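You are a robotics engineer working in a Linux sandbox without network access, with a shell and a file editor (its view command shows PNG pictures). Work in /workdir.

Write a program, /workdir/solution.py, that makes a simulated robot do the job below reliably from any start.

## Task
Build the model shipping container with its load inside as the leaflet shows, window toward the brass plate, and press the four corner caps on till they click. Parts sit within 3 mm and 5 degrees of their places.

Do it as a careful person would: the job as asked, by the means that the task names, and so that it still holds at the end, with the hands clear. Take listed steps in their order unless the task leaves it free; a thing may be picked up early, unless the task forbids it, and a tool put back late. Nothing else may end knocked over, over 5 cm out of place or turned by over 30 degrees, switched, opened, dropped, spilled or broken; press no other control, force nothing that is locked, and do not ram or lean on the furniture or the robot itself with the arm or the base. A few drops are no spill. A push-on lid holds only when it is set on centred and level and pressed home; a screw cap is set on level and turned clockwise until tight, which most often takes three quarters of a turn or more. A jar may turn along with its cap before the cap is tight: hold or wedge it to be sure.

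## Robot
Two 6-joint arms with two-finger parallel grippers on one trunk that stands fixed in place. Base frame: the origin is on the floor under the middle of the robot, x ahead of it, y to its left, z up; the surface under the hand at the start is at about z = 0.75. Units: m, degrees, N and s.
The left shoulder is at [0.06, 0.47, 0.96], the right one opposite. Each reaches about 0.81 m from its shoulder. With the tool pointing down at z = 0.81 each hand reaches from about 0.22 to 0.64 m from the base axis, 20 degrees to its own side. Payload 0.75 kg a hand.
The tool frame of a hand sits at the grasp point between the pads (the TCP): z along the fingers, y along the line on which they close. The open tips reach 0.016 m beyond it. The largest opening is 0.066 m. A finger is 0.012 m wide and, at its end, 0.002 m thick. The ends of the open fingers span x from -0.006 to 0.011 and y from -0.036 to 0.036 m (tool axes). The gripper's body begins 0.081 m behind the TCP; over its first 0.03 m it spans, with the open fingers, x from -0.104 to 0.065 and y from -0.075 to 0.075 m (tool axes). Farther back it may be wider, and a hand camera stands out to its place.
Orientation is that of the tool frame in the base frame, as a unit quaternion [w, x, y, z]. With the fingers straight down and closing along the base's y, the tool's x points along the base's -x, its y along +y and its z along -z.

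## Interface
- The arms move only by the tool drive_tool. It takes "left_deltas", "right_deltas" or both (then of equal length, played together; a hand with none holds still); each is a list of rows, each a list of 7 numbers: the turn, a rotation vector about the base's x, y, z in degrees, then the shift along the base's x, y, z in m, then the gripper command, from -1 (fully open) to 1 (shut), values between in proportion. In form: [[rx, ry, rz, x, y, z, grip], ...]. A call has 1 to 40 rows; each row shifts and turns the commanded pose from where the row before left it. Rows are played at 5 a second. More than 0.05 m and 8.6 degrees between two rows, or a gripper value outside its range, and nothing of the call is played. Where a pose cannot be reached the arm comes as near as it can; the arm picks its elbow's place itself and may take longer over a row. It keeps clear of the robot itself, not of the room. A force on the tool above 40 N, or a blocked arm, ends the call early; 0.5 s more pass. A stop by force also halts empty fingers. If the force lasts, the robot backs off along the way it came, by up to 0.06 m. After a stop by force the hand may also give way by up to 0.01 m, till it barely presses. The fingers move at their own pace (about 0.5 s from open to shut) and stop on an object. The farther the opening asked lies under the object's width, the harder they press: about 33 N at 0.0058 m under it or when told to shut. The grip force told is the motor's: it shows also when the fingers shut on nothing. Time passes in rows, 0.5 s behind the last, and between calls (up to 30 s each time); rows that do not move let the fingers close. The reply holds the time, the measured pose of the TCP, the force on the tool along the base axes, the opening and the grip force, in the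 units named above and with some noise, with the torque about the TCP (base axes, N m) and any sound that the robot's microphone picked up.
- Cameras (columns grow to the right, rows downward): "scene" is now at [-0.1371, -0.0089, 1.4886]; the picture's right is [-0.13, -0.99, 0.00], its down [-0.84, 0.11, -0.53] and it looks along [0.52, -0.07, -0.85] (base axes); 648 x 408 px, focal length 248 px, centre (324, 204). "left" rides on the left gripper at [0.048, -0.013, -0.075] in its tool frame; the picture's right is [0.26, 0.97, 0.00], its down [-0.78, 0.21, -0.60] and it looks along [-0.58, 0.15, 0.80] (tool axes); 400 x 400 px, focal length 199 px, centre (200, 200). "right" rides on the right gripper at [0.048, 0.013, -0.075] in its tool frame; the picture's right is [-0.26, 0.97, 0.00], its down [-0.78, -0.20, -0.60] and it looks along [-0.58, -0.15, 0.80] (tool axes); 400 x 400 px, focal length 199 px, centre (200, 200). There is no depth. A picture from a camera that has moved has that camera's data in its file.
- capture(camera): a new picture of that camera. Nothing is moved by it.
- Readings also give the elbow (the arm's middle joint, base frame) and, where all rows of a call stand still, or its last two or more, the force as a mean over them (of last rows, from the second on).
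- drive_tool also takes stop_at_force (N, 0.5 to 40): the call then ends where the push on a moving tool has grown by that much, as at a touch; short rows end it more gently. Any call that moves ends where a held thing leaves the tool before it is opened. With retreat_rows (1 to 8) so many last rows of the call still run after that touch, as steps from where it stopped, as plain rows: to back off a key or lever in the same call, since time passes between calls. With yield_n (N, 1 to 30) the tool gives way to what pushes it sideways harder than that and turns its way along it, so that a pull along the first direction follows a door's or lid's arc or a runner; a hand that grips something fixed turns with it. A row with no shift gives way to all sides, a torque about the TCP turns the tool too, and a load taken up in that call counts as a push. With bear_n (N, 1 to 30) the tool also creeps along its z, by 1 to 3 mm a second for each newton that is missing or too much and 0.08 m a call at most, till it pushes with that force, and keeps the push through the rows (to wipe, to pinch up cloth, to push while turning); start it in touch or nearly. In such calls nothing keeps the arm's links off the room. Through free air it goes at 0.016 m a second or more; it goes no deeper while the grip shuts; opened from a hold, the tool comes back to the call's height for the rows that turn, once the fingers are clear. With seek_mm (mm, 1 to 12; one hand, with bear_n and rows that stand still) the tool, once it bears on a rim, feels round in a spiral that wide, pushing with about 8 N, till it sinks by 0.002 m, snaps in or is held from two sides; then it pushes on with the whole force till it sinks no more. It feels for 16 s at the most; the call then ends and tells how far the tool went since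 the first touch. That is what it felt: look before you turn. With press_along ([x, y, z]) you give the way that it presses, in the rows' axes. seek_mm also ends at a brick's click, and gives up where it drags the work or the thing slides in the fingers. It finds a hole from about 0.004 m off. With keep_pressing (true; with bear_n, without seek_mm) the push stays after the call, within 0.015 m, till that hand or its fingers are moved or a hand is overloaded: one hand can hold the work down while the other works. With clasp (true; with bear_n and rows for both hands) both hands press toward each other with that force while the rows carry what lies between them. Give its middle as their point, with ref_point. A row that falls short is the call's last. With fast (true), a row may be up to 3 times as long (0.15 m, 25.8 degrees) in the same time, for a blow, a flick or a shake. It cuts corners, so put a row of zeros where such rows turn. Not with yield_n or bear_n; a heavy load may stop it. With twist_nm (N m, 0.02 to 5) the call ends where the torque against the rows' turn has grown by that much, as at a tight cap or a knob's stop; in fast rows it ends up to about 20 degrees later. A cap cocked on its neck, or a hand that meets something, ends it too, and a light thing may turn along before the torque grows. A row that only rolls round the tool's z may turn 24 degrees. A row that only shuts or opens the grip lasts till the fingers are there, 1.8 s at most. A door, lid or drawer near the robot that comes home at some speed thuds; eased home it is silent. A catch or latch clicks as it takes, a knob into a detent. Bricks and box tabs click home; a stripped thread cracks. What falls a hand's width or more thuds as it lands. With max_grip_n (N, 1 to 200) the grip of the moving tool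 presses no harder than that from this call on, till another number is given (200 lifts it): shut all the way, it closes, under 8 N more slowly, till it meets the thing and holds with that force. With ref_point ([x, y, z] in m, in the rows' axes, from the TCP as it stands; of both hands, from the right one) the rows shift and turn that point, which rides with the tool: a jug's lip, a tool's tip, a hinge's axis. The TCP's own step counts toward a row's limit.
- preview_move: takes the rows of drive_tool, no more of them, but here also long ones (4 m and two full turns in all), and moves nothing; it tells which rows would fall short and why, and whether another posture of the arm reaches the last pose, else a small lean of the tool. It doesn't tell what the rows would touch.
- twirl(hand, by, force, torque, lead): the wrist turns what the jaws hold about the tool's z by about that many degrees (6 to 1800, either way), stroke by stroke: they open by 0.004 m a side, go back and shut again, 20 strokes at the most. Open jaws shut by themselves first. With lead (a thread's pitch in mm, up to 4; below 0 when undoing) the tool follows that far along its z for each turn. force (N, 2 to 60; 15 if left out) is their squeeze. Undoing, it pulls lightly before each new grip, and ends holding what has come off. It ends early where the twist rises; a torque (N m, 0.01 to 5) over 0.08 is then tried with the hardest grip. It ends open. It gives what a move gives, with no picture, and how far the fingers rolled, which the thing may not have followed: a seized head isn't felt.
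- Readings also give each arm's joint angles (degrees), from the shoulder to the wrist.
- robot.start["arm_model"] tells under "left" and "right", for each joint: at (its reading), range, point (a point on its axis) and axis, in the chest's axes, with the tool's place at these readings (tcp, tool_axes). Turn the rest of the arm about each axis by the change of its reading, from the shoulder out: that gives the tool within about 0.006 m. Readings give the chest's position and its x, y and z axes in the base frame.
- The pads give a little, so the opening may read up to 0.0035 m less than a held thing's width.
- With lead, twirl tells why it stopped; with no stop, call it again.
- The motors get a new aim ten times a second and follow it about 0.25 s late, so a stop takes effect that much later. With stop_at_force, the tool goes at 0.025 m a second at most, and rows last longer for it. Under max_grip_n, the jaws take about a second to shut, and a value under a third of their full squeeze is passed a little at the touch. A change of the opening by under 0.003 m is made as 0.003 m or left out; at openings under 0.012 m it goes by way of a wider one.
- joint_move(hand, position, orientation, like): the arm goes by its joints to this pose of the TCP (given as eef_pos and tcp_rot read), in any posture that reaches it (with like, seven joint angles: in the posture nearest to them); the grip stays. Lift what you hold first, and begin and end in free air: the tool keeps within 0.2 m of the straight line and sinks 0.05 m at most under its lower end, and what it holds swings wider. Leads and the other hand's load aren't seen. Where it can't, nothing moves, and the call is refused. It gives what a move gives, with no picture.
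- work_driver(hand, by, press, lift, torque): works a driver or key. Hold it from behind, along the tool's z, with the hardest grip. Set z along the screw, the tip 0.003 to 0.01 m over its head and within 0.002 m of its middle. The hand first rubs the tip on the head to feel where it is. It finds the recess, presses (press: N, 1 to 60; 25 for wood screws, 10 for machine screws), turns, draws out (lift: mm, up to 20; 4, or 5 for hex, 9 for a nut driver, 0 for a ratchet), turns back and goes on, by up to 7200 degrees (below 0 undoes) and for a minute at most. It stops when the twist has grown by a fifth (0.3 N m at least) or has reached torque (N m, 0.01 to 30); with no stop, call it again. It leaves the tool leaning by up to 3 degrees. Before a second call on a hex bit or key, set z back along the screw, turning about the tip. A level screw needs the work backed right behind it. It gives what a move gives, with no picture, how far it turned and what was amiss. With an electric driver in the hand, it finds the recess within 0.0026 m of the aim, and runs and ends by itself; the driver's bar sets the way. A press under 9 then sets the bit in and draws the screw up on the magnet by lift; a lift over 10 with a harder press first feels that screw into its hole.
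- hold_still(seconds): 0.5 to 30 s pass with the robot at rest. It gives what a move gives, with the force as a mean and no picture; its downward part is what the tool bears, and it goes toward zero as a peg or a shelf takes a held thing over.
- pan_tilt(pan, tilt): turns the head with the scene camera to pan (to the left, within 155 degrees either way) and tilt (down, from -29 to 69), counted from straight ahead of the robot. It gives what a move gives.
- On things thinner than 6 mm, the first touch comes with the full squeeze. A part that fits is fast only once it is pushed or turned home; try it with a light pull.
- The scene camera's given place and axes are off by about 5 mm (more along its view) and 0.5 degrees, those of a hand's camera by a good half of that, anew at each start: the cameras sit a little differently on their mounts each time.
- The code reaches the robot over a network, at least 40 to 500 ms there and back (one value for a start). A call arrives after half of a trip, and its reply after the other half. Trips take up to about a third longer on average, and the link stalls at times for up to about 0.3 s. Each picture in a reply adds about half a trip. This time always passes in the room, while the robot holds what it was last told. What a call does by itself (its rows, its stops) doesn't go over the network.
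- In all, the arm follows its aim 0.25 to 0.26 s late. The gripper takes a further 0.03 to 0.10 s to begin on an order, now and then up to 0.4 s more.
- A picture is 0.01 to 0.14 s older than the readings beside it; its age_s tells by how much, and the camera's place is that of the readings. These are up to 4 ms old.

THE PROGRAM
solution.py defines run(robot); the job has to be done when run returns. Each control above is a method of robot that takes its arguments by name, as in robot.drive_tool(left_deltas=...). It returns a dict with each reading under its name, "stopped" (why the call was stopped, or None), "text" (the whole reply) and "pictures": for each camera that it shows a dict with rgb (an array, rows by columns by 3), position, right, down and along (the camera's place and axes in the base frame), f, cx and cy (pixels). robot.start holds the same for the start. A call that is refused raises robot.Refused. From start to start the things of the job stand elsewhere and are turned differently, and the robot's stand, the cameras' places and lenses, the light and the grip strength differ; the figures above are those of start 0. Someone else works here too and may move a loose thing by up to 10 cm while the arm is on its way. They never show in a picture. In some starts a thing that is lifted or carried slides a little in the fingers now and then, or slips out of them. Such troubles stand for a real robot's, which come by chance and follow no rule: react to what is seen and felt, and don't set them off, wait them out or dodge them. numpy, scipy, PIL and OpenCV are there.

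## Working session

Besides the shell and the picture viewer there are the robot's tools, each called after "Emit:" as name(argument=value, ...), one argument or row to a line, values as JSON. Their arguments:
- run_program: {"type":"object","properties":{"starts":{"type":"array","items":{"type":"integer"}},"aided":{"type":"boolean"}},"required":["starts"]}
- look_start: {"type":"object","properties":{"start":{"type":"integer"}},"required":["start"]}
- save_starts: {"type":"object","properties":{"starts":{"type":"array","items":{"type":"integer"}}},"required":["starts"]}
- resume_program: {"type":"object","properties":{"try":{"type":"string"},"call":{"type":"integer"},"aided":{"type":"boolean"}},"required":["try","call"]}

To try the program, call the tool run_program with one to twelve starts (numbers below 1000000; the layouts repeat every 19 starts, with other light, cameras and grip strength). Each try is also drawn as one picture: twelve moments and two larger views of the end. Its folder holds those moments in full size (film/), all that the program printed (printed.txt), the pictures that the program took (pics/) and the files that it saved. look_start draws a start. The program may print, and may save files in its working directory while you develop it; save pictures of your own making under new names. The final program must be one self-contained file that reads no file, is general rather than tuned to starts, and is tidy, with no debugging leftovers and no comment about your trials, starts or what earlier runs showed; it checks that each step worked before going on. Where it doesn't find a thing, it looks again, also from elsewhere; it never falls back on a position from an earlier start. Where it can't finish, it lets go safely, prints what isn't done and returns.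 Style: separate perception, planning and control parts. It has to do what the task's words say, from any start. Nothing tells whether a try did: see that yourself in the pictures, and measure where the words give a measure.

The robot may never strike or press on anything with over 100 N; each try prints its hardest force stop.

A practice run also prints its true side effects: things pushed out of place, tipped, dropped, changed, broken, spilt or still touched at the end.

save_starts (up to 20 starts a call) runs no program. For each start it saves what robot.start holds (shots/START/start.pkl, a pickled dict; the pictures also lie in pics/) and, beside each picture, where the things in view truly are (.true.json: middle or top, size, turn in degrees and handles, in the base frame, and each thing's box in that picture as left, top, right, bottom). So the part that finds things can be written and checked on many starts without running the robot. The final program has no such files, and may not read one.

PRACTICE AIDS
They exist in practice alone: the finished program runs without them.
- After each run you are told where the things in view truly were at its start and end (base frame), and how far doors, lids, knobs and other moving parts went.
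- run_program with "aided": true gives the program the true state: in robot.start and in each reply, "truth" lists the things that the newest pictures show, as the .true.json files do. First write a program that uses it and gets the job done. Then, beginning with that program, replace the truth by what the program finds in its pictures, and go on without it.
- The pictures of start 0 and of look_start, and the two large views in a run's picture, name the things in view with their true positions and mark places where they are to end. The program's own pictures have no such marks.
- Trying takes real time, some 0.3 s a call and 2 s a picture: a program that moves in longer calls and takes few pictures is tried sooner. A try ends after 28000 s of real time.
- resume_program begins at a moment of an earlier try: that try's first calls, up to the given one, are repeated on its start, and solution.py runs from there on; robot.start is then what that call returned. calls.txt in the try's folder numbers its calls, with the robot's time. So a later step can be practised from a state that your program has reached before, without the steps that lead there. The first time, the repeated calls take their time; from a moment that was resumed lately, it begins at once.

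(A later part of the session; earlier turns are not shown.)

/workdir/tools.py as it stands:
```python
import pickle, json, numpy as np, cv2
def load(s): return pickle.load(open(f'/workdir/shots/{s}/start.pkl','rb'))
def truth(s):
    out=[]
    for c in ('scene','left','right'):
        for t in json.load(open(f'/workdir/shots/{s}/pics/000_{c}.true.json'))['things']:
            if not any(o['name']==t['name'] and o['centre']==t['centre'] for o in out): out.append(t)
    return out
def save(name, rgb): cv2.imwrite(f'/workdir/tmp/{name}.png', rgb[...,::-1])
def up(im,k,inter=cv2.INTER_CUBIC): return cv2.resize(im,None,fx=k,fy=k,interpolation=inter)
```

```bash
cd /workdir; sed -n 130,330p tmp/all.txt | grep -v -E "corner post|long ribbed|door"; python3 -c "
from tools import *
for s in (13,15,16):
    st=load(s)
    im=st['pictures']['scene']['rgb']
    save(f's{s}',up(im[60:330,100:560],3))
"
```

```text
    short ribbed wall [0.464, 0.162, 0.796] [0.075, 0.004, 0.084] -95.0 0
    window panel [0.558, -0.35, 0.796] [0.215, 0.004, 0.084] -90.0 0
--- 8 [4.4, 49.7] [-0.1276  0.0061  1.4998] 288.7 199.0 199.0 [-0.0001, -0.0001, 0.9599]
    model plinth [0.501, -0.056, 0.811] [0.27, 0.132, 0.122] 14.0 0
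    model pallet [0.325, 0.355, 0.77] [0.05, 0.05, 0.016] 15.0 0
    model pallet [0.364, 0.249, 0.77] [0.05, 0.05, 0.016] -88.0 0
    model pallet [0.438, -0.275, 0.77] [0.05, 0.05, 0.016] 176.0 0
    model fruit bin [0.339, 0.118, 0.778] [0.044, 0.044, 0.033] -10.0 0
    model fruit bin [0.438, -0.346, 0.778] [0.044, 0.044, 0.033] -90.0 0
    model marble block [0.438, -0.432, 0.785] [0.036, 0.036, 0.046] -90.0 0
    model drum [0.285, -0.397, 0.768] [0.036, 0.036, 0.048] -87.0 91
    short ribbed wall [0.446, 0.167, 0.796] [0.075, 0.004, 0.084] -88.0 0
    window panel [0.558, -0.35, 0.796] [0.215, 0.004, 0.084] -90.0 0
--- 9 [-6.3, 53.8] [-0.1321 -0.0082  1.4943] 300.3 199.0 199.0 [0.0, 0.0001, 0.96]
    model plinth [0.493, -0.15, 0.811] [0.27, 0.132, 0.122] -90.0 0
    model pallet [0.35, 0.234, 0.77] [0.05, 0.05, 0.016] -25.0 0
    model pallet [0.378, 0.154, 0.77] [0.05, 0.05, 0.016] -90.0 0
    model pallet [0.318, -0.31, 0.766] [0.05, 0.05, 0.016] 114.0 19
    model fruit bin [0.318, 0.055, 0.775] [0.044, 0.044, 0.033] 37.0 25
    model fruit bin [0.425, -0.465, 0.778] [0.044, 0.044, 0.033] 92.0 0
    model marble block [0.432, -0.554, 0.785] [0.036, 0.036, 0.046] 27.0 0
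    model drum [0.375, -0.386, 0.786] [0.036, 0.036, 0.048] -93.0 0
    short ribbed wall [0.458, 0.07, 0.796] [0.075, 0.004, 0.084] -90.0 0
    window panel [0.558, -0.45, 0.796] [0.215, 0.004, 0.084] -90.0 0
--- 10 [6.8, 59.1] [-0.138   0.0083  1.4876] 287.4 199.0 199.0 [0.0001, -0.0, 0.96]
    model plinth [0.505, 0.055, 0.811] [0.27, 0.132, 0.122] -97.0 0
    model pallet [0.335, 0.431, 0.769] [0.05, 0.05, 0.016] 66.0 21
    model pallet [0.356, 0.335, 0.77] [0.05, 0.05, 0.016] -23.0 0
    model pallet [0.434, -0.154, 0.77] [0.05, 0.05, 0.016] -88.0 0
    model fruit bin [0.57, 0.268, 0.778] [0.044, 0.044, 0.033] 83.0 0
    model fruit bin [0.456, -0.253, 0.778] [0.044, 0.044, 0.033] 93.0 0
    model marble block [0.462, -0.33, 0.785] [0.036, 0.036, 0.046] -60.0 0
    model drum [0.354, -0.218, 0.786] [0.036, 0.036, 0.048] -125.0 0
    short ribbed wall [0.466, 0.269, 0.796] [0.075, 0.004, 0.084] -91.0 0
    window panel [0.558, -0.241, 0.796] [0.215, 0.004, 0.084] -88.0 0
--- 11 [7.5, 40.7] [-0.1205  0.0115  1.5131] 264.7 199.0 199.0 [-0.0, 0.0001, 0.9601]
    model plinth [0.526, -0.05, 0.811] [0.27, 0.132, 0.122] 57.0 0
    model pallet [0.359, 0.374, 0.77] [0.05, 0.05, 0.016] -2.0 0
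    model pallet [0.378, 0.254, 0.77] [0.05, 0.05, 0.016] -90.0 0
    model pallet [0.422, -0.267, 0.77] [0.05, 0.05, 0.016] -89.0 0
    model fruit bin [0.313, 0.107, 0.772] [0.044, 0.044, 0.033] -49.0 21
    model fruit bin [0.423, -0.355, 0.778] [0.044, 0.044, 0.033] -89.0 0
    model marble block [0.425, -0.441, 0.785] [0.036, 0.036, 0.046] -89.0 0
    model drum [0.344, -0.288, 0.786] [0.036, 0.036, 0.048] 109.0 0
    short ribbed wall [0.458, 0.17, 0.796] [0.075, 0.004, 0.084] -90.0 0
    window panel [0.543, -0.357, 0.796] [0.215, 0.004, 0.084] -89.0 0
--- 12 [-3.9, 59.6] [-0.1382 -0.0047  1.4869] 256.9 199.0 199.0 [-0.0001, -0.0002, 0.9599]
    model plinth [0.497, -0.054, 0.811] [0.27, 0.132, 0.122] -91.0 0
    model pallet [0.364, 0.372, 0.77] [0.05, 0.05, 0.016] -146.0 0
    model pallet [0.383, 0.288, 0.77] [0.05, 0.05, 0.016] 83.0 0
    model pallet [0.443, -0.272, 0.77] [0.05, 0.05, 0.016] -84.0 0
    model fruit bin [0.328, 0.15, 0.778] [0.044, 0.044, 0.033] -158.0 0
    model fruit bin [0.436, -0.341, 0.778] [0.044, 0.044, 0.033] 85.0 0
    model marble block [0.474, -0.404, 0.785] [0.036, 0.036, 0.046] -112.0 0
    model drum [0.335, -0.252, 0.786] [0.036, 0.036, 0.048] 76.0 0
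    short ribbed wall [0.45, 0.169, 0.796] [0.075, 0.004, 0.084] -92.0 0
    window panel [0.572, -0.35, 0.796] [0.215, 0.004, 0.084] -84.0 0
--- 13 [-8.7, 48.8] [-0.1275 -0.0122  1.501 ] 329.8 199.0 199.0 [-0.0001, -0.0001, 0.9599]
    model plinth [0.492, -0.058, 0.811] [0.27, 0.132, 0.122] -93.0 0
    model pallet [0.33, 0.322, 0.768] [0.05, 0.05, 0.016] -113.0 20
    model pallet [0.325, 0.206, 0.769] [0.05, 0.05, 0.016] 64.0 21
    model pallet [0.337, -0.313, 0.77] [0.05, 0.05, 0.016] -70.0 0
    model fruit bin [0.306, 0.111, 0.772] [0.044, 0.044, 0.033] 126.0 26
    model fruit bin [0.438, -0.346, 0.778] [0.044, 0.044, 0.033] -90.0 0
    model marble block [0.43, -0.433, 0.785] [0.036, 0.036, 0.046] 83.0 0
    model drum [0.373, -0.172, 0.768] [0.036, 0.036, 0.048] 3.0 90
    short ribbed wall [0.456, 0.156, 0.796] [0.075, 0.004, 0.084] -93.0 0
    window panel [0.558, -0.35, 0.796] [0.215, 0.004, 0.084] -90.0 0
--- 14 [7.0, 52.2] [-0.1305  0.0094  1.4963] 253.1 199.0 199.0 [0.0, 0.0002, 0.9597]
    model plinth [0.501, 0.016, 0.811] [0.27, 0.132, 0.122] 26.0 0
    model pallet [0.34, 0.486, 0.768] [0.05, 0.05, 0.016] 27.0 19
    model pallet [0.406, 0.306, 0.77] [0.05, 0.05, 0.016] -12.0 0
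    model pallet [0.412, -0.187, 0.77] [0.05, 0.05, 0.016] -75.0 0
    model fruit bin [0.322, 0.192, 0.766] [0.044, 0.044, 0.033] 170.0 0
    model fruit bin [0.426, -0.263, 0.778] [0.044, 0.044, 0.033] -136.0 0
    model marble block [0.424, -0.332, 0.785] [0.036, 0.036, 0.046] -90.0 0
    model drum [0.334, -0.185, 0.786] [0.036, 0.036, 0.048] 99.0 0
    short ribbed wall [0.458, 0.27, 0.796] [0.075, 0.004, 0.084] -90.0 0
    window panel [0.544, -0.251, 0.796] [0.215, 0.004, 0.084] -90.0 0
--- 15 [-2.5, 56.8] [-0.135  -0.0032  1.4904] 331.8 199.0 199.0 [-0.0, 0.0001, 0.96]
    model plinth [0.521, -0.049, 0.811] [0.27, 0.132, 0.122] -99.0 0
    model pallet [0.335, 0.364, 0.77] [0.05, 0.05, 0.016] 51.0 0
    model pallet [0.34, 0.252, 0.77] [0.05, 0.05, 0.016] 73.0 0
    model pallet [0.466, -0.248, 0.77] [0.05, 0.05, 0.016] 96.0 0
    model fruit bin [0.309, 0.134, 0.772] [0.044, 0.044, 0.033] 171.0 24
    model fruit bin [0.438, -0.346, 0.778] [0.044, 0.044, 0.033] -90.0 0
    model marble block [0.438, -0.432, 0.785] [0.036, 0.036, 0.046] -90.0 0
    model drum [0.361, -0.224, 0.786] [0.036, 0.036, 0.048] -28.0 0
    short ribbed wall [0.458, 0.17, 0.796] [0.075, 0.004, 0.084] -90.0 0
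    window panel [0.558, -0.35, 0.796] [0.215, 0.004, 0.084] -90.0 0
--- 16 [-10.1, 54.5] [-0.1335 -0.013   1.4933] 324.7 199.0 199.0 [0.0, 0.0001, 0.9601]
    model plinth [0.503, -0.01, 0.811] [0.27, 0.132, 0.122] -23.0 0
    model pallet [0.34, 0.398, 0.77] [0.05, 0.05, 0.016] 104.0 0
    model pallet [0.334, 0.29, 0.77] [0.05, 0.05, 0.016] -72.0 0
    model pallet [0.465, -0.209, 0.77] [0.05, 0.05, 0.016] -18.0 0
    model fruit bin [0.358, 0.175, 0.778] [0.044, 0.044, 0.033] 67.0 0
    model fruit bin [0.439, -0.286, 0.778] [0.044, 0.044, 0.033] -92.0 0
    model marble block [0.436, -0.372, 0.785] [0.036, 0.036, 0.046] -92.0 0
    model drum [0.363, -0.196, 0.786] [0.036, 0.036, 0.048] -92.0 0
    short ribbed wall [0.435, 0.201, 0.796] [0.075, 0.004, 0.084] -90.0 0
    window panel [0.559, -0.294, 0.796] [0.215, 0.004, 0.084] -92.0 0
--- 17 [-3.1, 52.8] [-0.1307 -0.0041  1.4956] 306.2 199.0 199.0 [-0.0, 0.0001, 0.96]
    model plinth [0.508, -0.105, 0.811] [0.27, 0.132, 0.122] -83.0 0
    model pallet [0.367, 0.259, 0.77] [0.05, 0.05, 0.016] 120.0 0
    model pallet [0.43, 0.122, 0.77] [0.05, 0.05, 0.016] -21.0 0
    model pallet [0.354, -0.518, 0.77] [0.05, 0.05, 0.016] 14.0 0
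    model fruit bin [0.357, 0.087, 0.778] [0.044, 0.044, 0.033] -13.0 0
    model fruit bin [0.438, -0.396, 0.778] [0.044, 0.044, 0.033] -90.0 0
    model marble block [0.438, -0.482, 0.785] [0.036, 0.036, 0.046] -90.0 0
    model drum [0.396, -0.331, 0.786] [0.036, 0.036, 0.048] -118.0 0
    short ribbed wall [0.478, 0.107, 0.796] [0.075, 0.004, 0.084] -89.0 0
    window panel [0.558, -0.4, 0.796] [0.215, 0.004, 0.084] -90.0 0
--- 18 [2.1, 62.1] [-0.1412  0.0024  1.484 ] 254.9 199.0 199.0 [-0.0001, -0.0001, 0.9599]
    model plinth [0.455, -0.105, 0.811] [0.27, 0.132, 0.122] -97.0 0
    model pallet [0.299, 0.303, 0.77] [0.05, 0.05, 0.016] -110.0 0
    model pallet [0.331, 0.218, 0.77] [0.05, 0.05, 0.016] -70.0 0
    model pallet [0.388, -0.308, 0.77] [0.05, 0.05, 0.016] -90.0 0
    model fruit bin [0.328, 0.142, 0.778] [0.044, 0.044, 0.033] -22.0 0
    model fruit bin [0.388, -0.396, 0.778] [0.044, 0.044, 0.033] -90.0 0
    model marble block [0.413, -0.472, 0.785] [0.036, 0.036, 0.046] -7.0 0
    model drum [0.232, -0.49, 0.768] [0.036, 0.036, 0.048] -89.0 90
    short ribbed wall [0.408, 0.12, 0.796] [0.075, 0.004, 0.084] -90.0 0
    window panel [0.508, -0.4, 0.796] [0.215, 0.004, 0.084] -90.0 0
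```

View /workdir/tmp/s13.png

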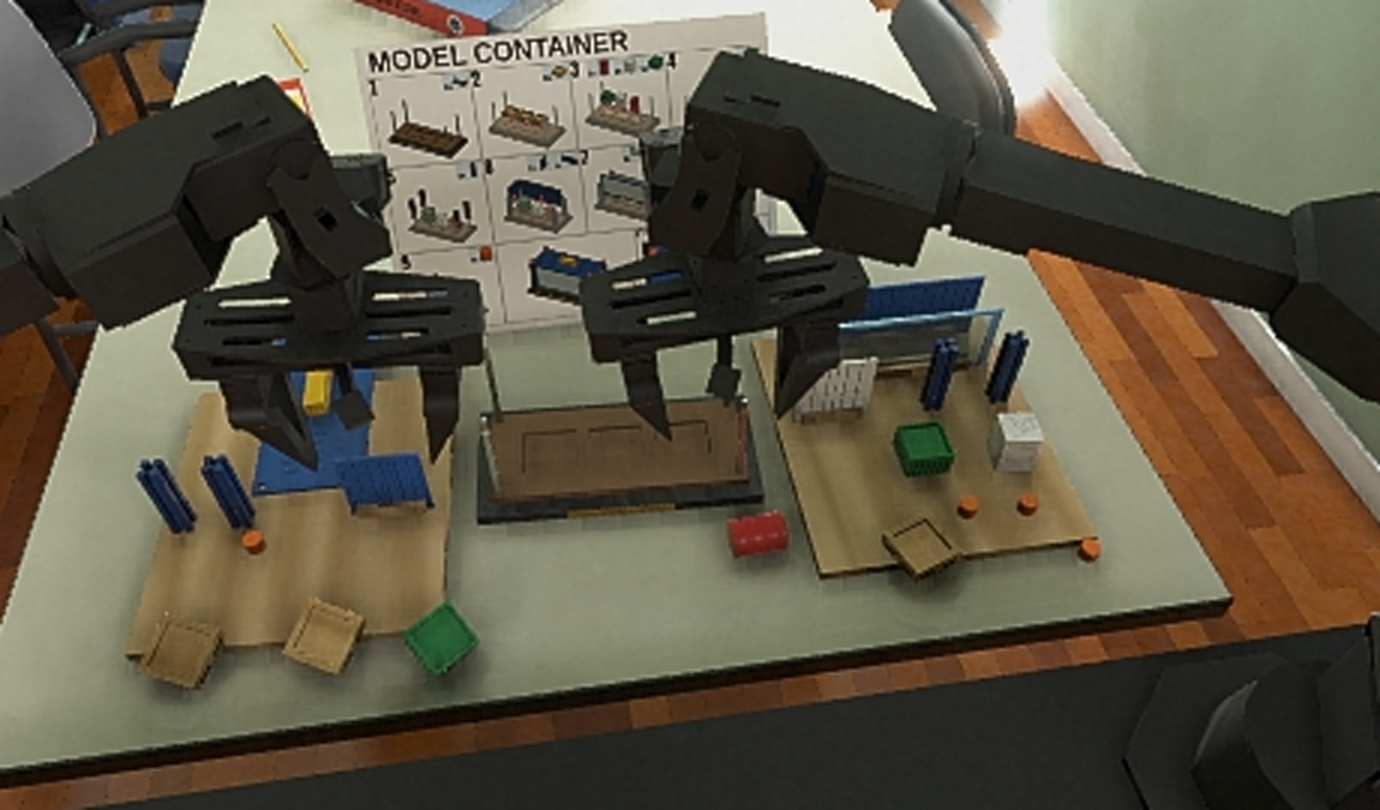

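```bash
cd /workdir; python3 -c "
from tools import *
ims=[]
for s in range(19):
    st=load(s)
    im=st['pictures']['scene']['rgb']
    ims.append(im)
ims.append(ims[0]*0)
for k in range(0,20,4):
    a=ims[k:k+4]
    save(f'm{k//4}',up(np.vstack([np.hstack([i[40:320,90:560] for i in a[:2]]),np.hstack([i[40:320,90:560] for i in a[2:]])]),2))
"
```

```text
(no output)
```

View /workdir/tmp/m0.png

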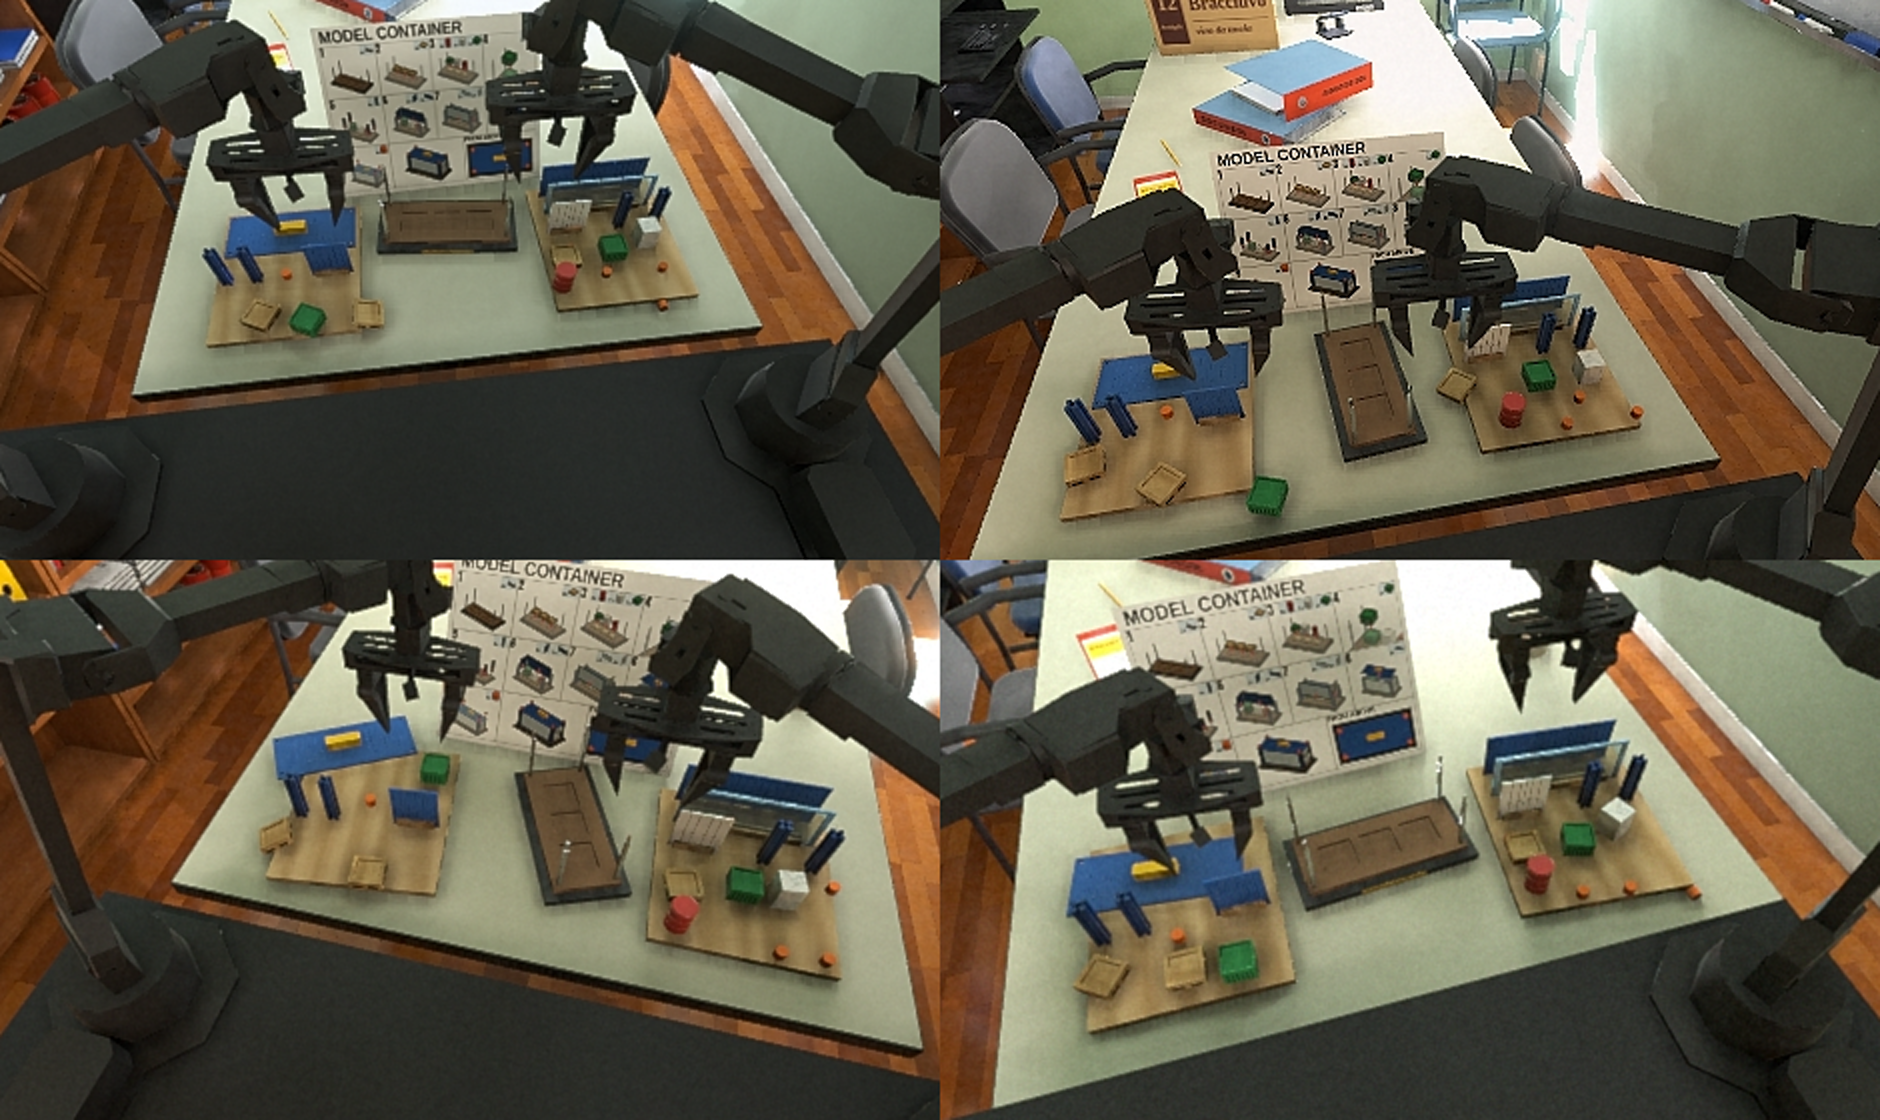

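View /workdir/tmp/m1.png

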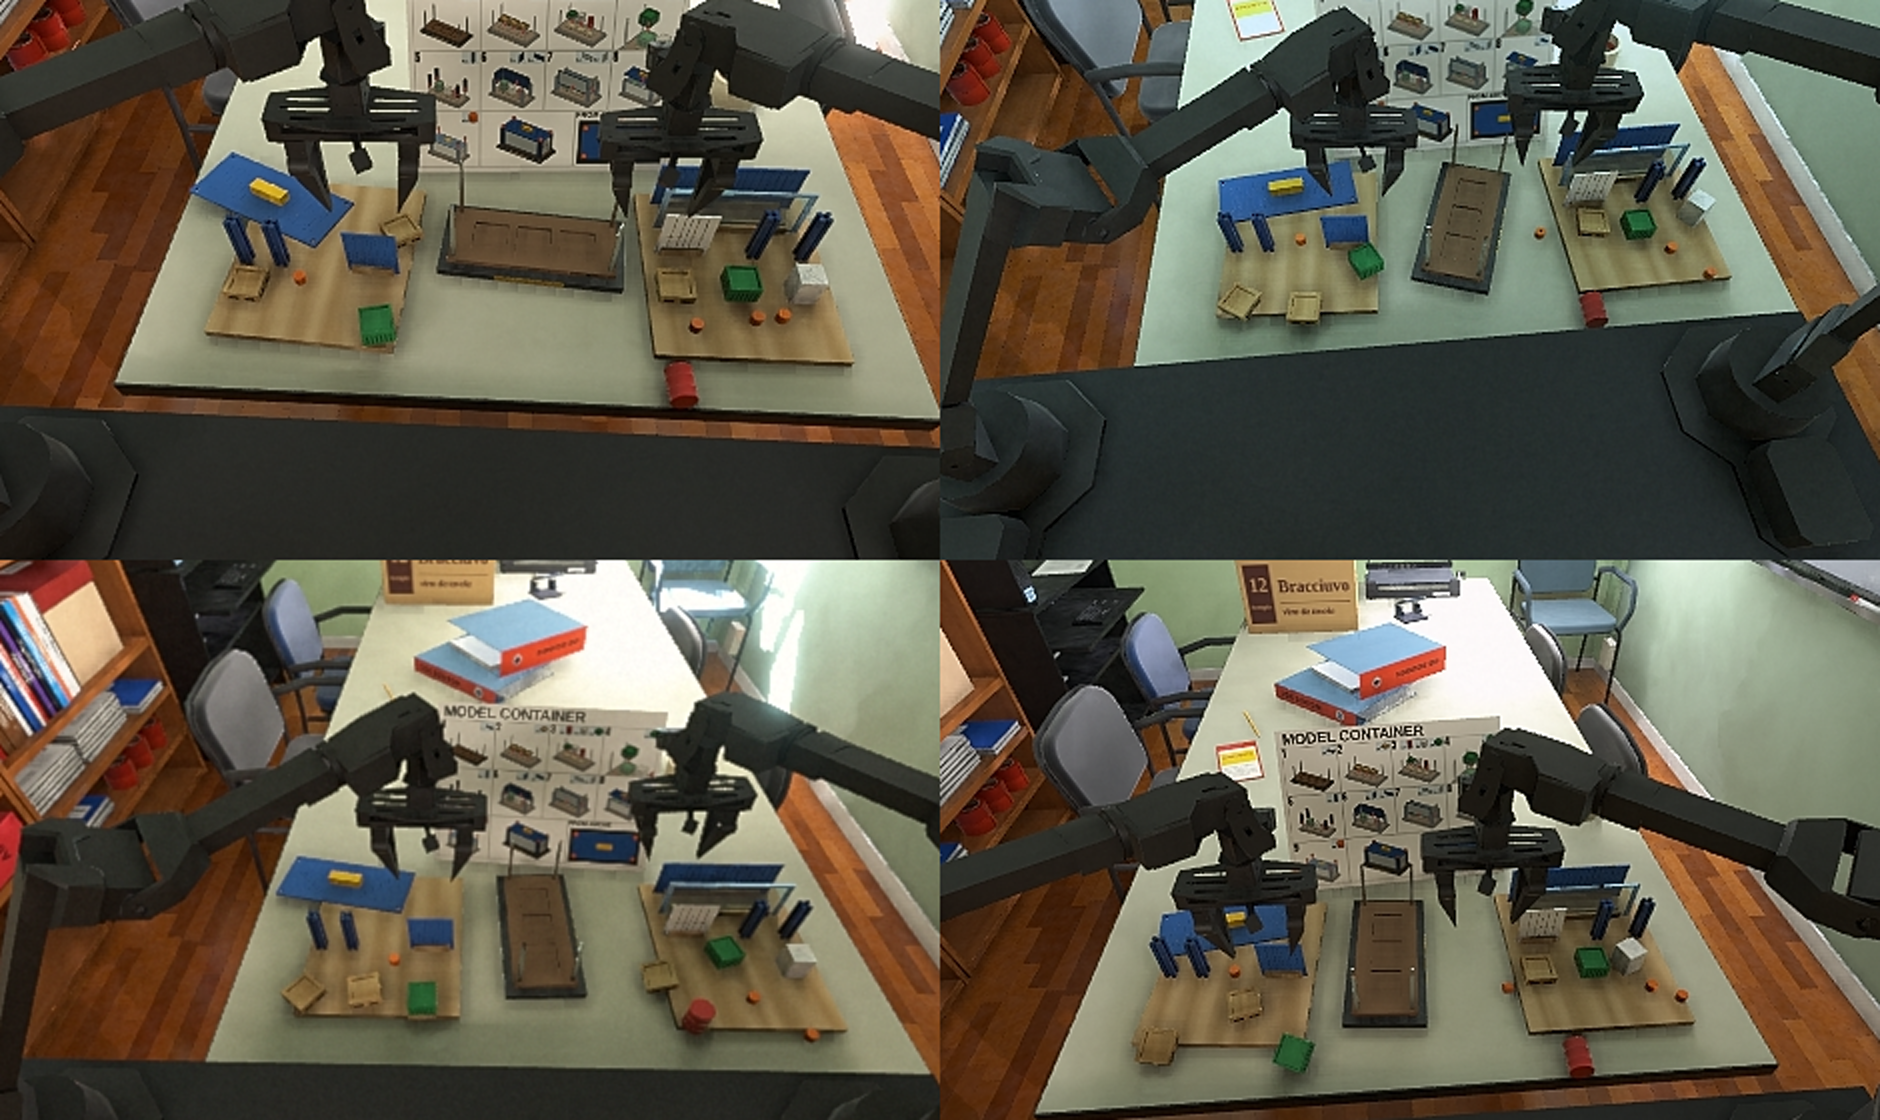

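```bash
cd /workdir; cat > explib.py <<'E'
import numpy as np, pickle, json, time, os
from scipy.spatial.transform import Rotation as Rot
def qrot(q): return Rot.from_quat([q[1],q[2],q[3],q[0]]).as_matrix()
DOWN=np.array([[-1,0,0],[0,1,0],[0,0,-1.]])
def Rz(a): return Rot.from_euler('z',a,degrees=True).as_matrix()
def Ry(a): return Rot.from_euler('y',a,degrees=True).as_matrix()
def Rx(a): return Rot.from_euler('x',a,degrees=True).as_matrix()
class Bot:
    def __init__(s,robot):
        s.r=robot; s.last=robot.start; s.log=[]
        s.grip={'left':-1,'right':-1}
    def pose(s,h): return np.array(s.last[h+'_eef_pos']),qrot(s.last[h+'_tcp_rot'])
    def rows(s,h,p,R,step=0.04,astep=7,hold=0):
        p0,R0=s.pose(h)
        dp=np.array(p)-p0; rv=Rot.from_matrix(R@R0.T).as_rotvec(degrees=True)
        n=int(max(1,np.ceil(np.linalg.norm(dp)/step),np.ceil(np.linalg.norm(rv)/astep)))
        return [[*map(float,rv/n),*map(float,dp/n),s.grip[h]]]*n+[[0,0,0,0,0,0,s.grip[h]]]*hold
    def note(s,tag,r):
        s.last=r if 'left_eef_pos' in r else s.last
        s.log.append((tag,r)); return r
    def go(s,h,p,R,step=0.04,astep=7,hold=0,**k):
        r=s.r.drive_tool(**{h+'_deltas':s.rows(h,p,R,step,astep,hold)},**k)
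        s.note(('go',h,np.array(p),R),r)
        p1,R1=s.pose(h)
        print('go',h,np.round(p,4),'err',np.round((p1-p)*1000,1),np.round(Rot.from_matrix(R1@R.T).as_rotvec(degrees=True),1),r['stopped'],r[h+'_contact_force'],list(r['pictures']) if r.get('pictures') else None)
        return r
    def cap(s,c):
        return s.note(('cap',c),s.r.capture(camera=c))
    def dump(s):
        pickle.dump(s.log,open('log.pkl','wb'))
E
cat explib.py > solution.py; cat >> solution.py <<'E'
def run(robot):
    b=Bot(robot)
    print(os.getcwd(), os.cpu_count())
    print(robot.start.get('truth'))
    r=b.go('right',[0.3,-0.5,1.05],DOWN)
    print(r['text']); print(r.keys())
    r=b.go('left',[0.3,0.45,1.05],DOWN)
    r=b.cap('scene'); print(r['text']); print(r.keys())
    for y in (0.05,-0.05,-0.15):
      for x,z in ((0.55,0.95),(0.62,0.92),(0.66,0.98)):
        b.go('left',[x,y,z],Ry(-25)@DOWN)
        b.cap('left')
    b.dump()
E
```

```text
(no output)
```

Emit:
run_program(
  starts=[13],
  aided=true,
)

```text
start 13: the program ran to its end; ended at 15 s after 21 calls; force stops 0; side effects: none; picture: runs/003_start13/film.png
truly, at the start (base frame, m): model plinth middle [0.492, -0.058, 0.811], turned -93.0 degrees; model pallet middle [0.33, 0.322, 0.768], turned -113.0 degrees; model pallet middle [0.325, 0.206, 0.769], turned 64.0 degrees; model pallet middle [0.337, -0.313, 0.77], turned -70.0 degrees; model fruit bin middle [0.306, 0.111, 0.772], turned 126.0 degrees; model fruit bin middle [0.438, -0.346, 0.778], turned -90.0 degrees; model marble block middle [0.43, -0.433, 0.785], turned 83.0 degrees; model drum middle [0.373, -0.172, 0.768], turned 3.0 degrees; corner post middle [0.466, 0.343, 0.804], turned -93.0 degrees; corner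 post middle [0.508, -0.45, 0.804], turned -90.0 degrees; corner post middle [0.463, 0.29, 0.804], turned -93.0 degrees; corner post middle [0.508, -0.38, 0.804], turned -90.0 degrees; long ribbed wall middle [0.608, -0.35, 0.796], turned -90.0 degrees; short ribbed wall middle [0.456, 0.156, 0.796], turned -93.0 degrees; door panel middle [0.508, -0.275, 0.796], turned -90.0 degrees; window panel middle [0.558, -0.35, 0.796], turned -90.0 degrees
truly, at the end (base frame, m): model plinth middle [0.492, -0.058, 0.811], turned -93.0 degrees; model pallet middle [0.33, 0.322, 0.768], turned -113.0 degrees; model pallet middle [0.325, 0.206, 0.769], turned 64.0 degrees; model pallet middle [0.337, -0.313, 0.77], turned -70.0 degrees; model fruit bin middle [0.306, 0.111, 0.772], turned 126.0 degrees; model fruit bin middle [0.438, -0.346, 0.778], turned -90.0 degrees; model marble block middle [0.43, -0.433, 0.785], turned 83.0 degrees; model drum middle [0.373, -0.172, 0.768], turned 3.0 degrees; corner post middle [0.466, 0.343, 0.804], turned -93.0 degrees; corner post middle [0.508, -0.45, 0.804], turned -90.0 degrees; corner post middle [0.463, 0.29, 0.804], turned -93.0 degrees; corner post middle [0.508, -0.38, 0.804], turned -90.0 degrees; long ribbed wall middle [0.608, -0.35, 0.796], turned -90.0 degrees; short ribbed wall middle [0.456, 0.156, 0.796], turned -93.0 degrees; door panel middle [0.508, -0.275, 0.796], turned -90.0 degrees; window panel middle [0.558, -0.35, 0.796], turned -90.0 degrees
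 -0.35, 0.796], 'size': [0.215, 0.004, 0.084], 'yaw': -90.0, 'tilt': 0, 'foot_top_z': [0.754, 0.838]}]
go right [ 0.3  -0.5   1.05] err [-0.4  0.8  5.7] [ 1.1  0.  -0.1] None [-1.0, -0.1, 1.3] None
clock: 2.6
left_eef_pos: [0.2703, 0.1014, 1.0636]
left_tcp_rot: [-0.004, 0.002, 1.0, 0.006]
left_contact_force: [-0.3, 0.4, -0.3]
left_moment: [-0.06, -0.06, 0.04]
left_gripper_width: 0.066
left_finger_force: 0.1
left_joint angles: [60.2, 13.7, 0.0, 71.4, 0.2, 95.9, 60.0]
left_elbow: [0.124, 0.3581, 1.2371]
right_eef_pos: [0.2996, -0.4992, 1.0557]
right_tcp_rot: [0.0, 0.001, 1.0, 0.01]
right_contact_force: [-1.0, -0.1, 1.3]
right_moment: [-0.02, 0.13, 0.0]
right_gripper_width: 0.066
right_finger_force: 0.1
right_joint angles: [-7.8, -22.2, 0.0, 113.1, 1.0, 89.3, -7.7]
right_elbow: [0.0031, -0.462, 1.2601]
right joints allow a turn about the tool's z of: [180.0, -160.0]
chest position: [-0.0001, -0.0001, 0.9599]
chest axes: [[1.0, 0.0, 0.0], [0.0, 1.0, 0.0], [0.0, 0.0, 1.0]]
head pan, tilt: [-8.7, 48.8]
dict_keys(['stopped', 'text', 'clock', 'left_eef_pos', 'left_tcp_rot', 'left_contact_force', 'left_moment', 'left_gripper_width', 'left_finger_force', 'left_joint angles', 'left_elbow', 'right_eef_pos', 'right_tcp_rot', 'right_contact_force', 'right_moment', 'right_gripper_width', 'right_finger_force', 'right_joint angles', 'right_elbow', "right joints allow a turn about the tool's z of", 'chest position', 'chest axes', 'head pan, tilt', 'truth', 'pictures'])
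go left [0.3  0.45 1.05] err [ 2.6 -2.2  6.3] [-0.6  0.2  0.3] None [2.3, 0.8, 1.1] None
taken
dict_keys(['stopped', 'text', 'taken', 'truth', 'pictures'])
go left [0.55 0.05 0.95] err [ -3.8   3.7 -12.3] [ 0.5  0.5 -0.6] None [-4.3, 4.7, -1.1] None
go left [0.62 0.05 0.92] err [-68.2   2.4  17.3] [ 0.4  0.  -0.3] None [-1.8, 2.7, -0.2] None
go left [0.66 0.05 0.98] err [-106.9    2.7  -42. ] [ 0.4 -0.1 -0.4] None [-1.7, 1.5, 0.4] None
go left [ 0.55 -0.05  0.95] err [  3.2 103.  -11.8] [ 0.3  0.  -0.4] None [-1.4, 1.0, 1.3] None
go left [ 0.62 -0.05  0.92] err [-66.6 102.9  17.2] [ 0.4  0.  -0.3] None [-0.4, 1.0, 0.2] None
go left [ 0.66 -0.05  0.98] err [-106.5  102.9  -42.7] [ 0.3  0.  -0.4] None [-0.8, 0.9, 1.4] None
go left [ 0.55 -0.15  0.95] err [  3.2 203.1 -12.8] [ 0.4  0.  -0.3] None [-2.1, 1.8, -0.1] None
go left [ 0.62 -0.15  0.92] err [-66.8 203.1  17. ] [ 0.4  0.  -0.3] None [-0.3, 0.7, 1.9] None
go left [ 0.66 -0.15  0.98] err [-106.8  202.9  -44.4] [ 0.5  0.  -0.2] None [-0.9, 0.4, -0.7] None
```

```bash
cd /workdir; ls -R runs/003_start13 | head -60; cat runs/003_start13/calls.txt | cut -c1-200; head -c 600 runs/003_start13/printed.txt; python3 -c "
import pickle
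L=pickle.load(open('runs/003_start13/log.pkl','rb'))
for t,r in L[3:7]: print(t[0]); print(r['text'])
print(L[4][1]['truth'][:2])
"
```

```text
runs/003_start13:
calls.txt
film
film.png
log.pkl
pics
printed.txt
solution.py

runs/003_start13/film:
00_0s.png
01_0s.png
02_5s.png
03_5s.png
04_5s.png
05_10s.png
06_10s.png
07_15s.png
08_15s.png
09_15s.png
10_15s.png
11_15s.png

runs/003_start13/pics:
000_left.json
000_left.png
000_right.json
000_right.png
000_scene.json
000_scene.png
003_scene.json
003_scene.png
005_left.json
005_left.png
007_left.json
007_left.png
010_left.json
010_left.png
012_left.json
012_left.png
014_left.json
014_left.png
016_left.json
016_left.png
018_left.json
018_left.png
020_left.json
020_left.png
023_left.json
023_left.png
1 2.6 s drive_tool
2 4.9 s drive_tool
3 5.0 s capture
4 8.2 s drive_tool
5 8.3 s capture
6 9.3 s drive_tool
7 9.3 s capture
8 10.1 s drive_tool
9 10.2 s capture
10 11.0 s drive_tool
11 11.1 s capture
12 11.8 s drive_tool
13 11.9 s capture
14 12.7 s drive_tool
15 12.8 s capture
16 13.6 s drive_tool
17 13.7 s capture
18 14.5 s drive_tool
19 14.5 s capture
20 15.3 s drive_tool
21 15.4 s capture
/workdir/runs/003_start13 2
[{'name': 'model plinth', 'centre': [0.492, -0.058, 0.811], 'size': [0.27, 0.132, 0.122], 'yaw': -93.0, 'tilt': 0, 'foot_top_z': [0.75, 0.872]}, {'name': 'model pallet', 'centre': [0.33, 0.322, 0.768], 'size': [0.05, 0.05, 0.016], 'yaw': -113.0, 'tilt': 20, 'foot_top_z': [0.75, 0.787]}, {'name': 'model pallet', 'centre': [0.325, 0.206, 0.769], 'size': [0.05, 0.05, 0.016], 'yaw': 64.0, 'tilt': 21, 'foot_top_z': [0.75, 0.788]}, {'name': 'model pallet', 'centre': [0.337, -0.313, 0.77], 'size': [0.05, 0.05, 0.016], 'yaw': -70.0, 'tilt': 0, 'foot_top_z': [0.762, 0.778]},go
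clock: 8.2
left_eef_pos: [0.5462, 0.0537, 0.9377]
left_tcp_rot: [0.212, 0.006, 0.977, 0.003]
left_contact_force: [-4.3, 4.7, -1.1]
left_moment: [-0.05, 0.01, -0.03]
left_gripper_width: 0.066
left_finger_force: 0.0
left_joint angles: [46.0, 56.6, 0.0, 25.0, -17.7, 81.4, 45.3]
left_elbow: [0.257, 0.2659, 1.0751]
right_eef_pos: [0.2997, -0.4996, 1.0554]
right_tcp_rot: [-0.001, 0.001, 1.0, 0.011]
right_contact_force: [-1.3, -1.0, 0.5]
right_moment: [-0.02, 0.07, -0.03]
right_gripper_width: 0.066
right_finger_force: 0.1
right_joint angles: [-8.0, -22.1, 0.0, 113.1, 1.1, 89.3, -7.9]
right_elbow: [0.0031, -0.462, 1.2601]
left joints allow a turn about the tool's z of: [220.0, -130.0]
chest position: [-0.0001, -0.0001, 0.9599]
chest axes: [[1.0, 0.0, 0.0], [0.0, 1.0, 0.0], [0.0, 0.0, 1.0]]
head pan, tilt: [-8.7, 48.8]
cap
taken
go
clock: 9.3
left_eef_pos: [0.5518, 0.0524, 0.9373]
left_tcp_rot: [0.216, 0.003, 0.976, 0.003]
left_contact_force: [-1.8, 2.7, -0.2]
left_moment: [-0.04, -0.1, -0.05]
left_gripper_width: 0.066
left_finger_force: 0.1
left_joint angles: [45.8, 61.4, 0.0, 15.7, -17.8, 85.4, 44.0]
left_elbow: [0.2639, 0.2611, 1.051]
left hand out of reach, approached as far as the arm can: row 1 (row 1: the arm is stretched; short by 0.032 m and 0.0 degrees)
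right_eef_pos: [0.2998, -0.4996, 1.0553]
right_tcp_rot: [-0.001, 0.001, 1.0, 0.011]
right_contact_force: [-1.1, 0.7, 0.0]
right_moment: [-0.01, 0.03, 0.03]
right_gripper_width: 0.066
right_finger_force: 0.1
right_joint angles: [-8.0, -22.1, 0.0, 113.1, 1.1, 89.3, -7.9]
right_elbow: [0.0031, -0.462, 1.2601]
left joints allow a turn about the tool's z of: [220.0, -130.0]
chest position: [-0.0001, -0.0001, 0.9599]
chest axes: [[1.0, 0.0, 0.0], [0.0, 1.0, 0.0], [0.0, 0.0, 1.0]]
head pan, tilt: [-8.7, 48.8]
cap
taken
[{'name': 'model plinth', 'centre': [0.492, -0.058, 0.811], 'size': [0.27, 0.132, 0.122], 'yaw': -93.0, 'tilt': 0, 'foot_top_z': [0.75, 0.872]}, {'name': 'model pallet', 'centre': [0.33, 0.322, 0.768], 'size': [0.05, 0.05, 0.016], 'yaw': -113.0, 'tilt': 20, 'foot_top_z': [0.75, 0.787]}]
```

View /workdir/runs/003_start13/film.png

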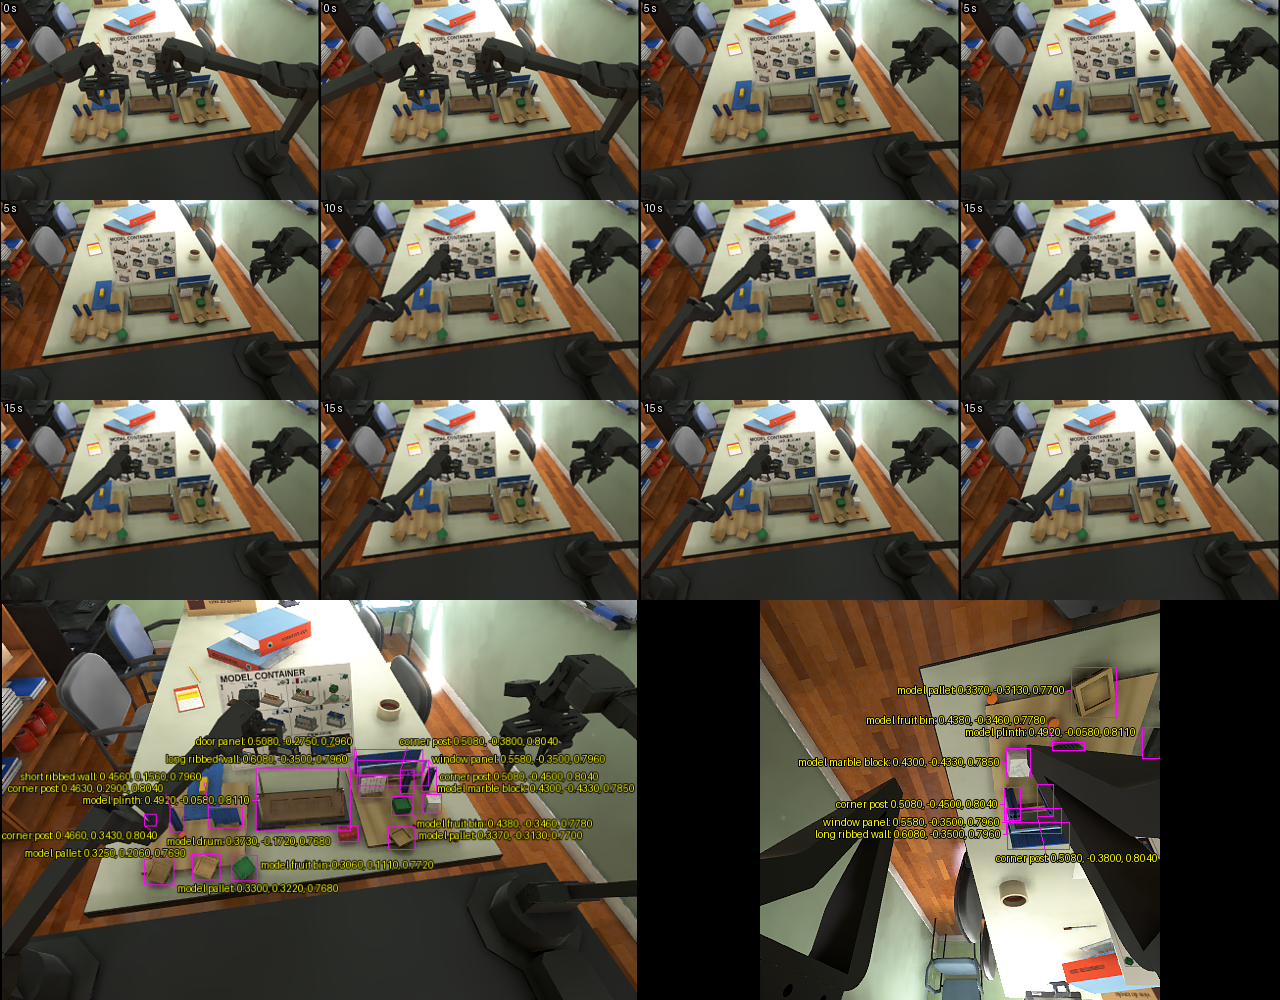

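```bash
cd /workdir; python3 -c "
from tools import *
im=cv2.imread('runs/003_start13/pics/005_left.png')[...,::-1]
save('a',up(im[::-1,::-1],3))
im=cv2.imread('runs/003_start13/pics/003_scene.png')[...,::-1]
save('b',up(im[50:310,110:500],4))
"
```

```text
(no output)
```

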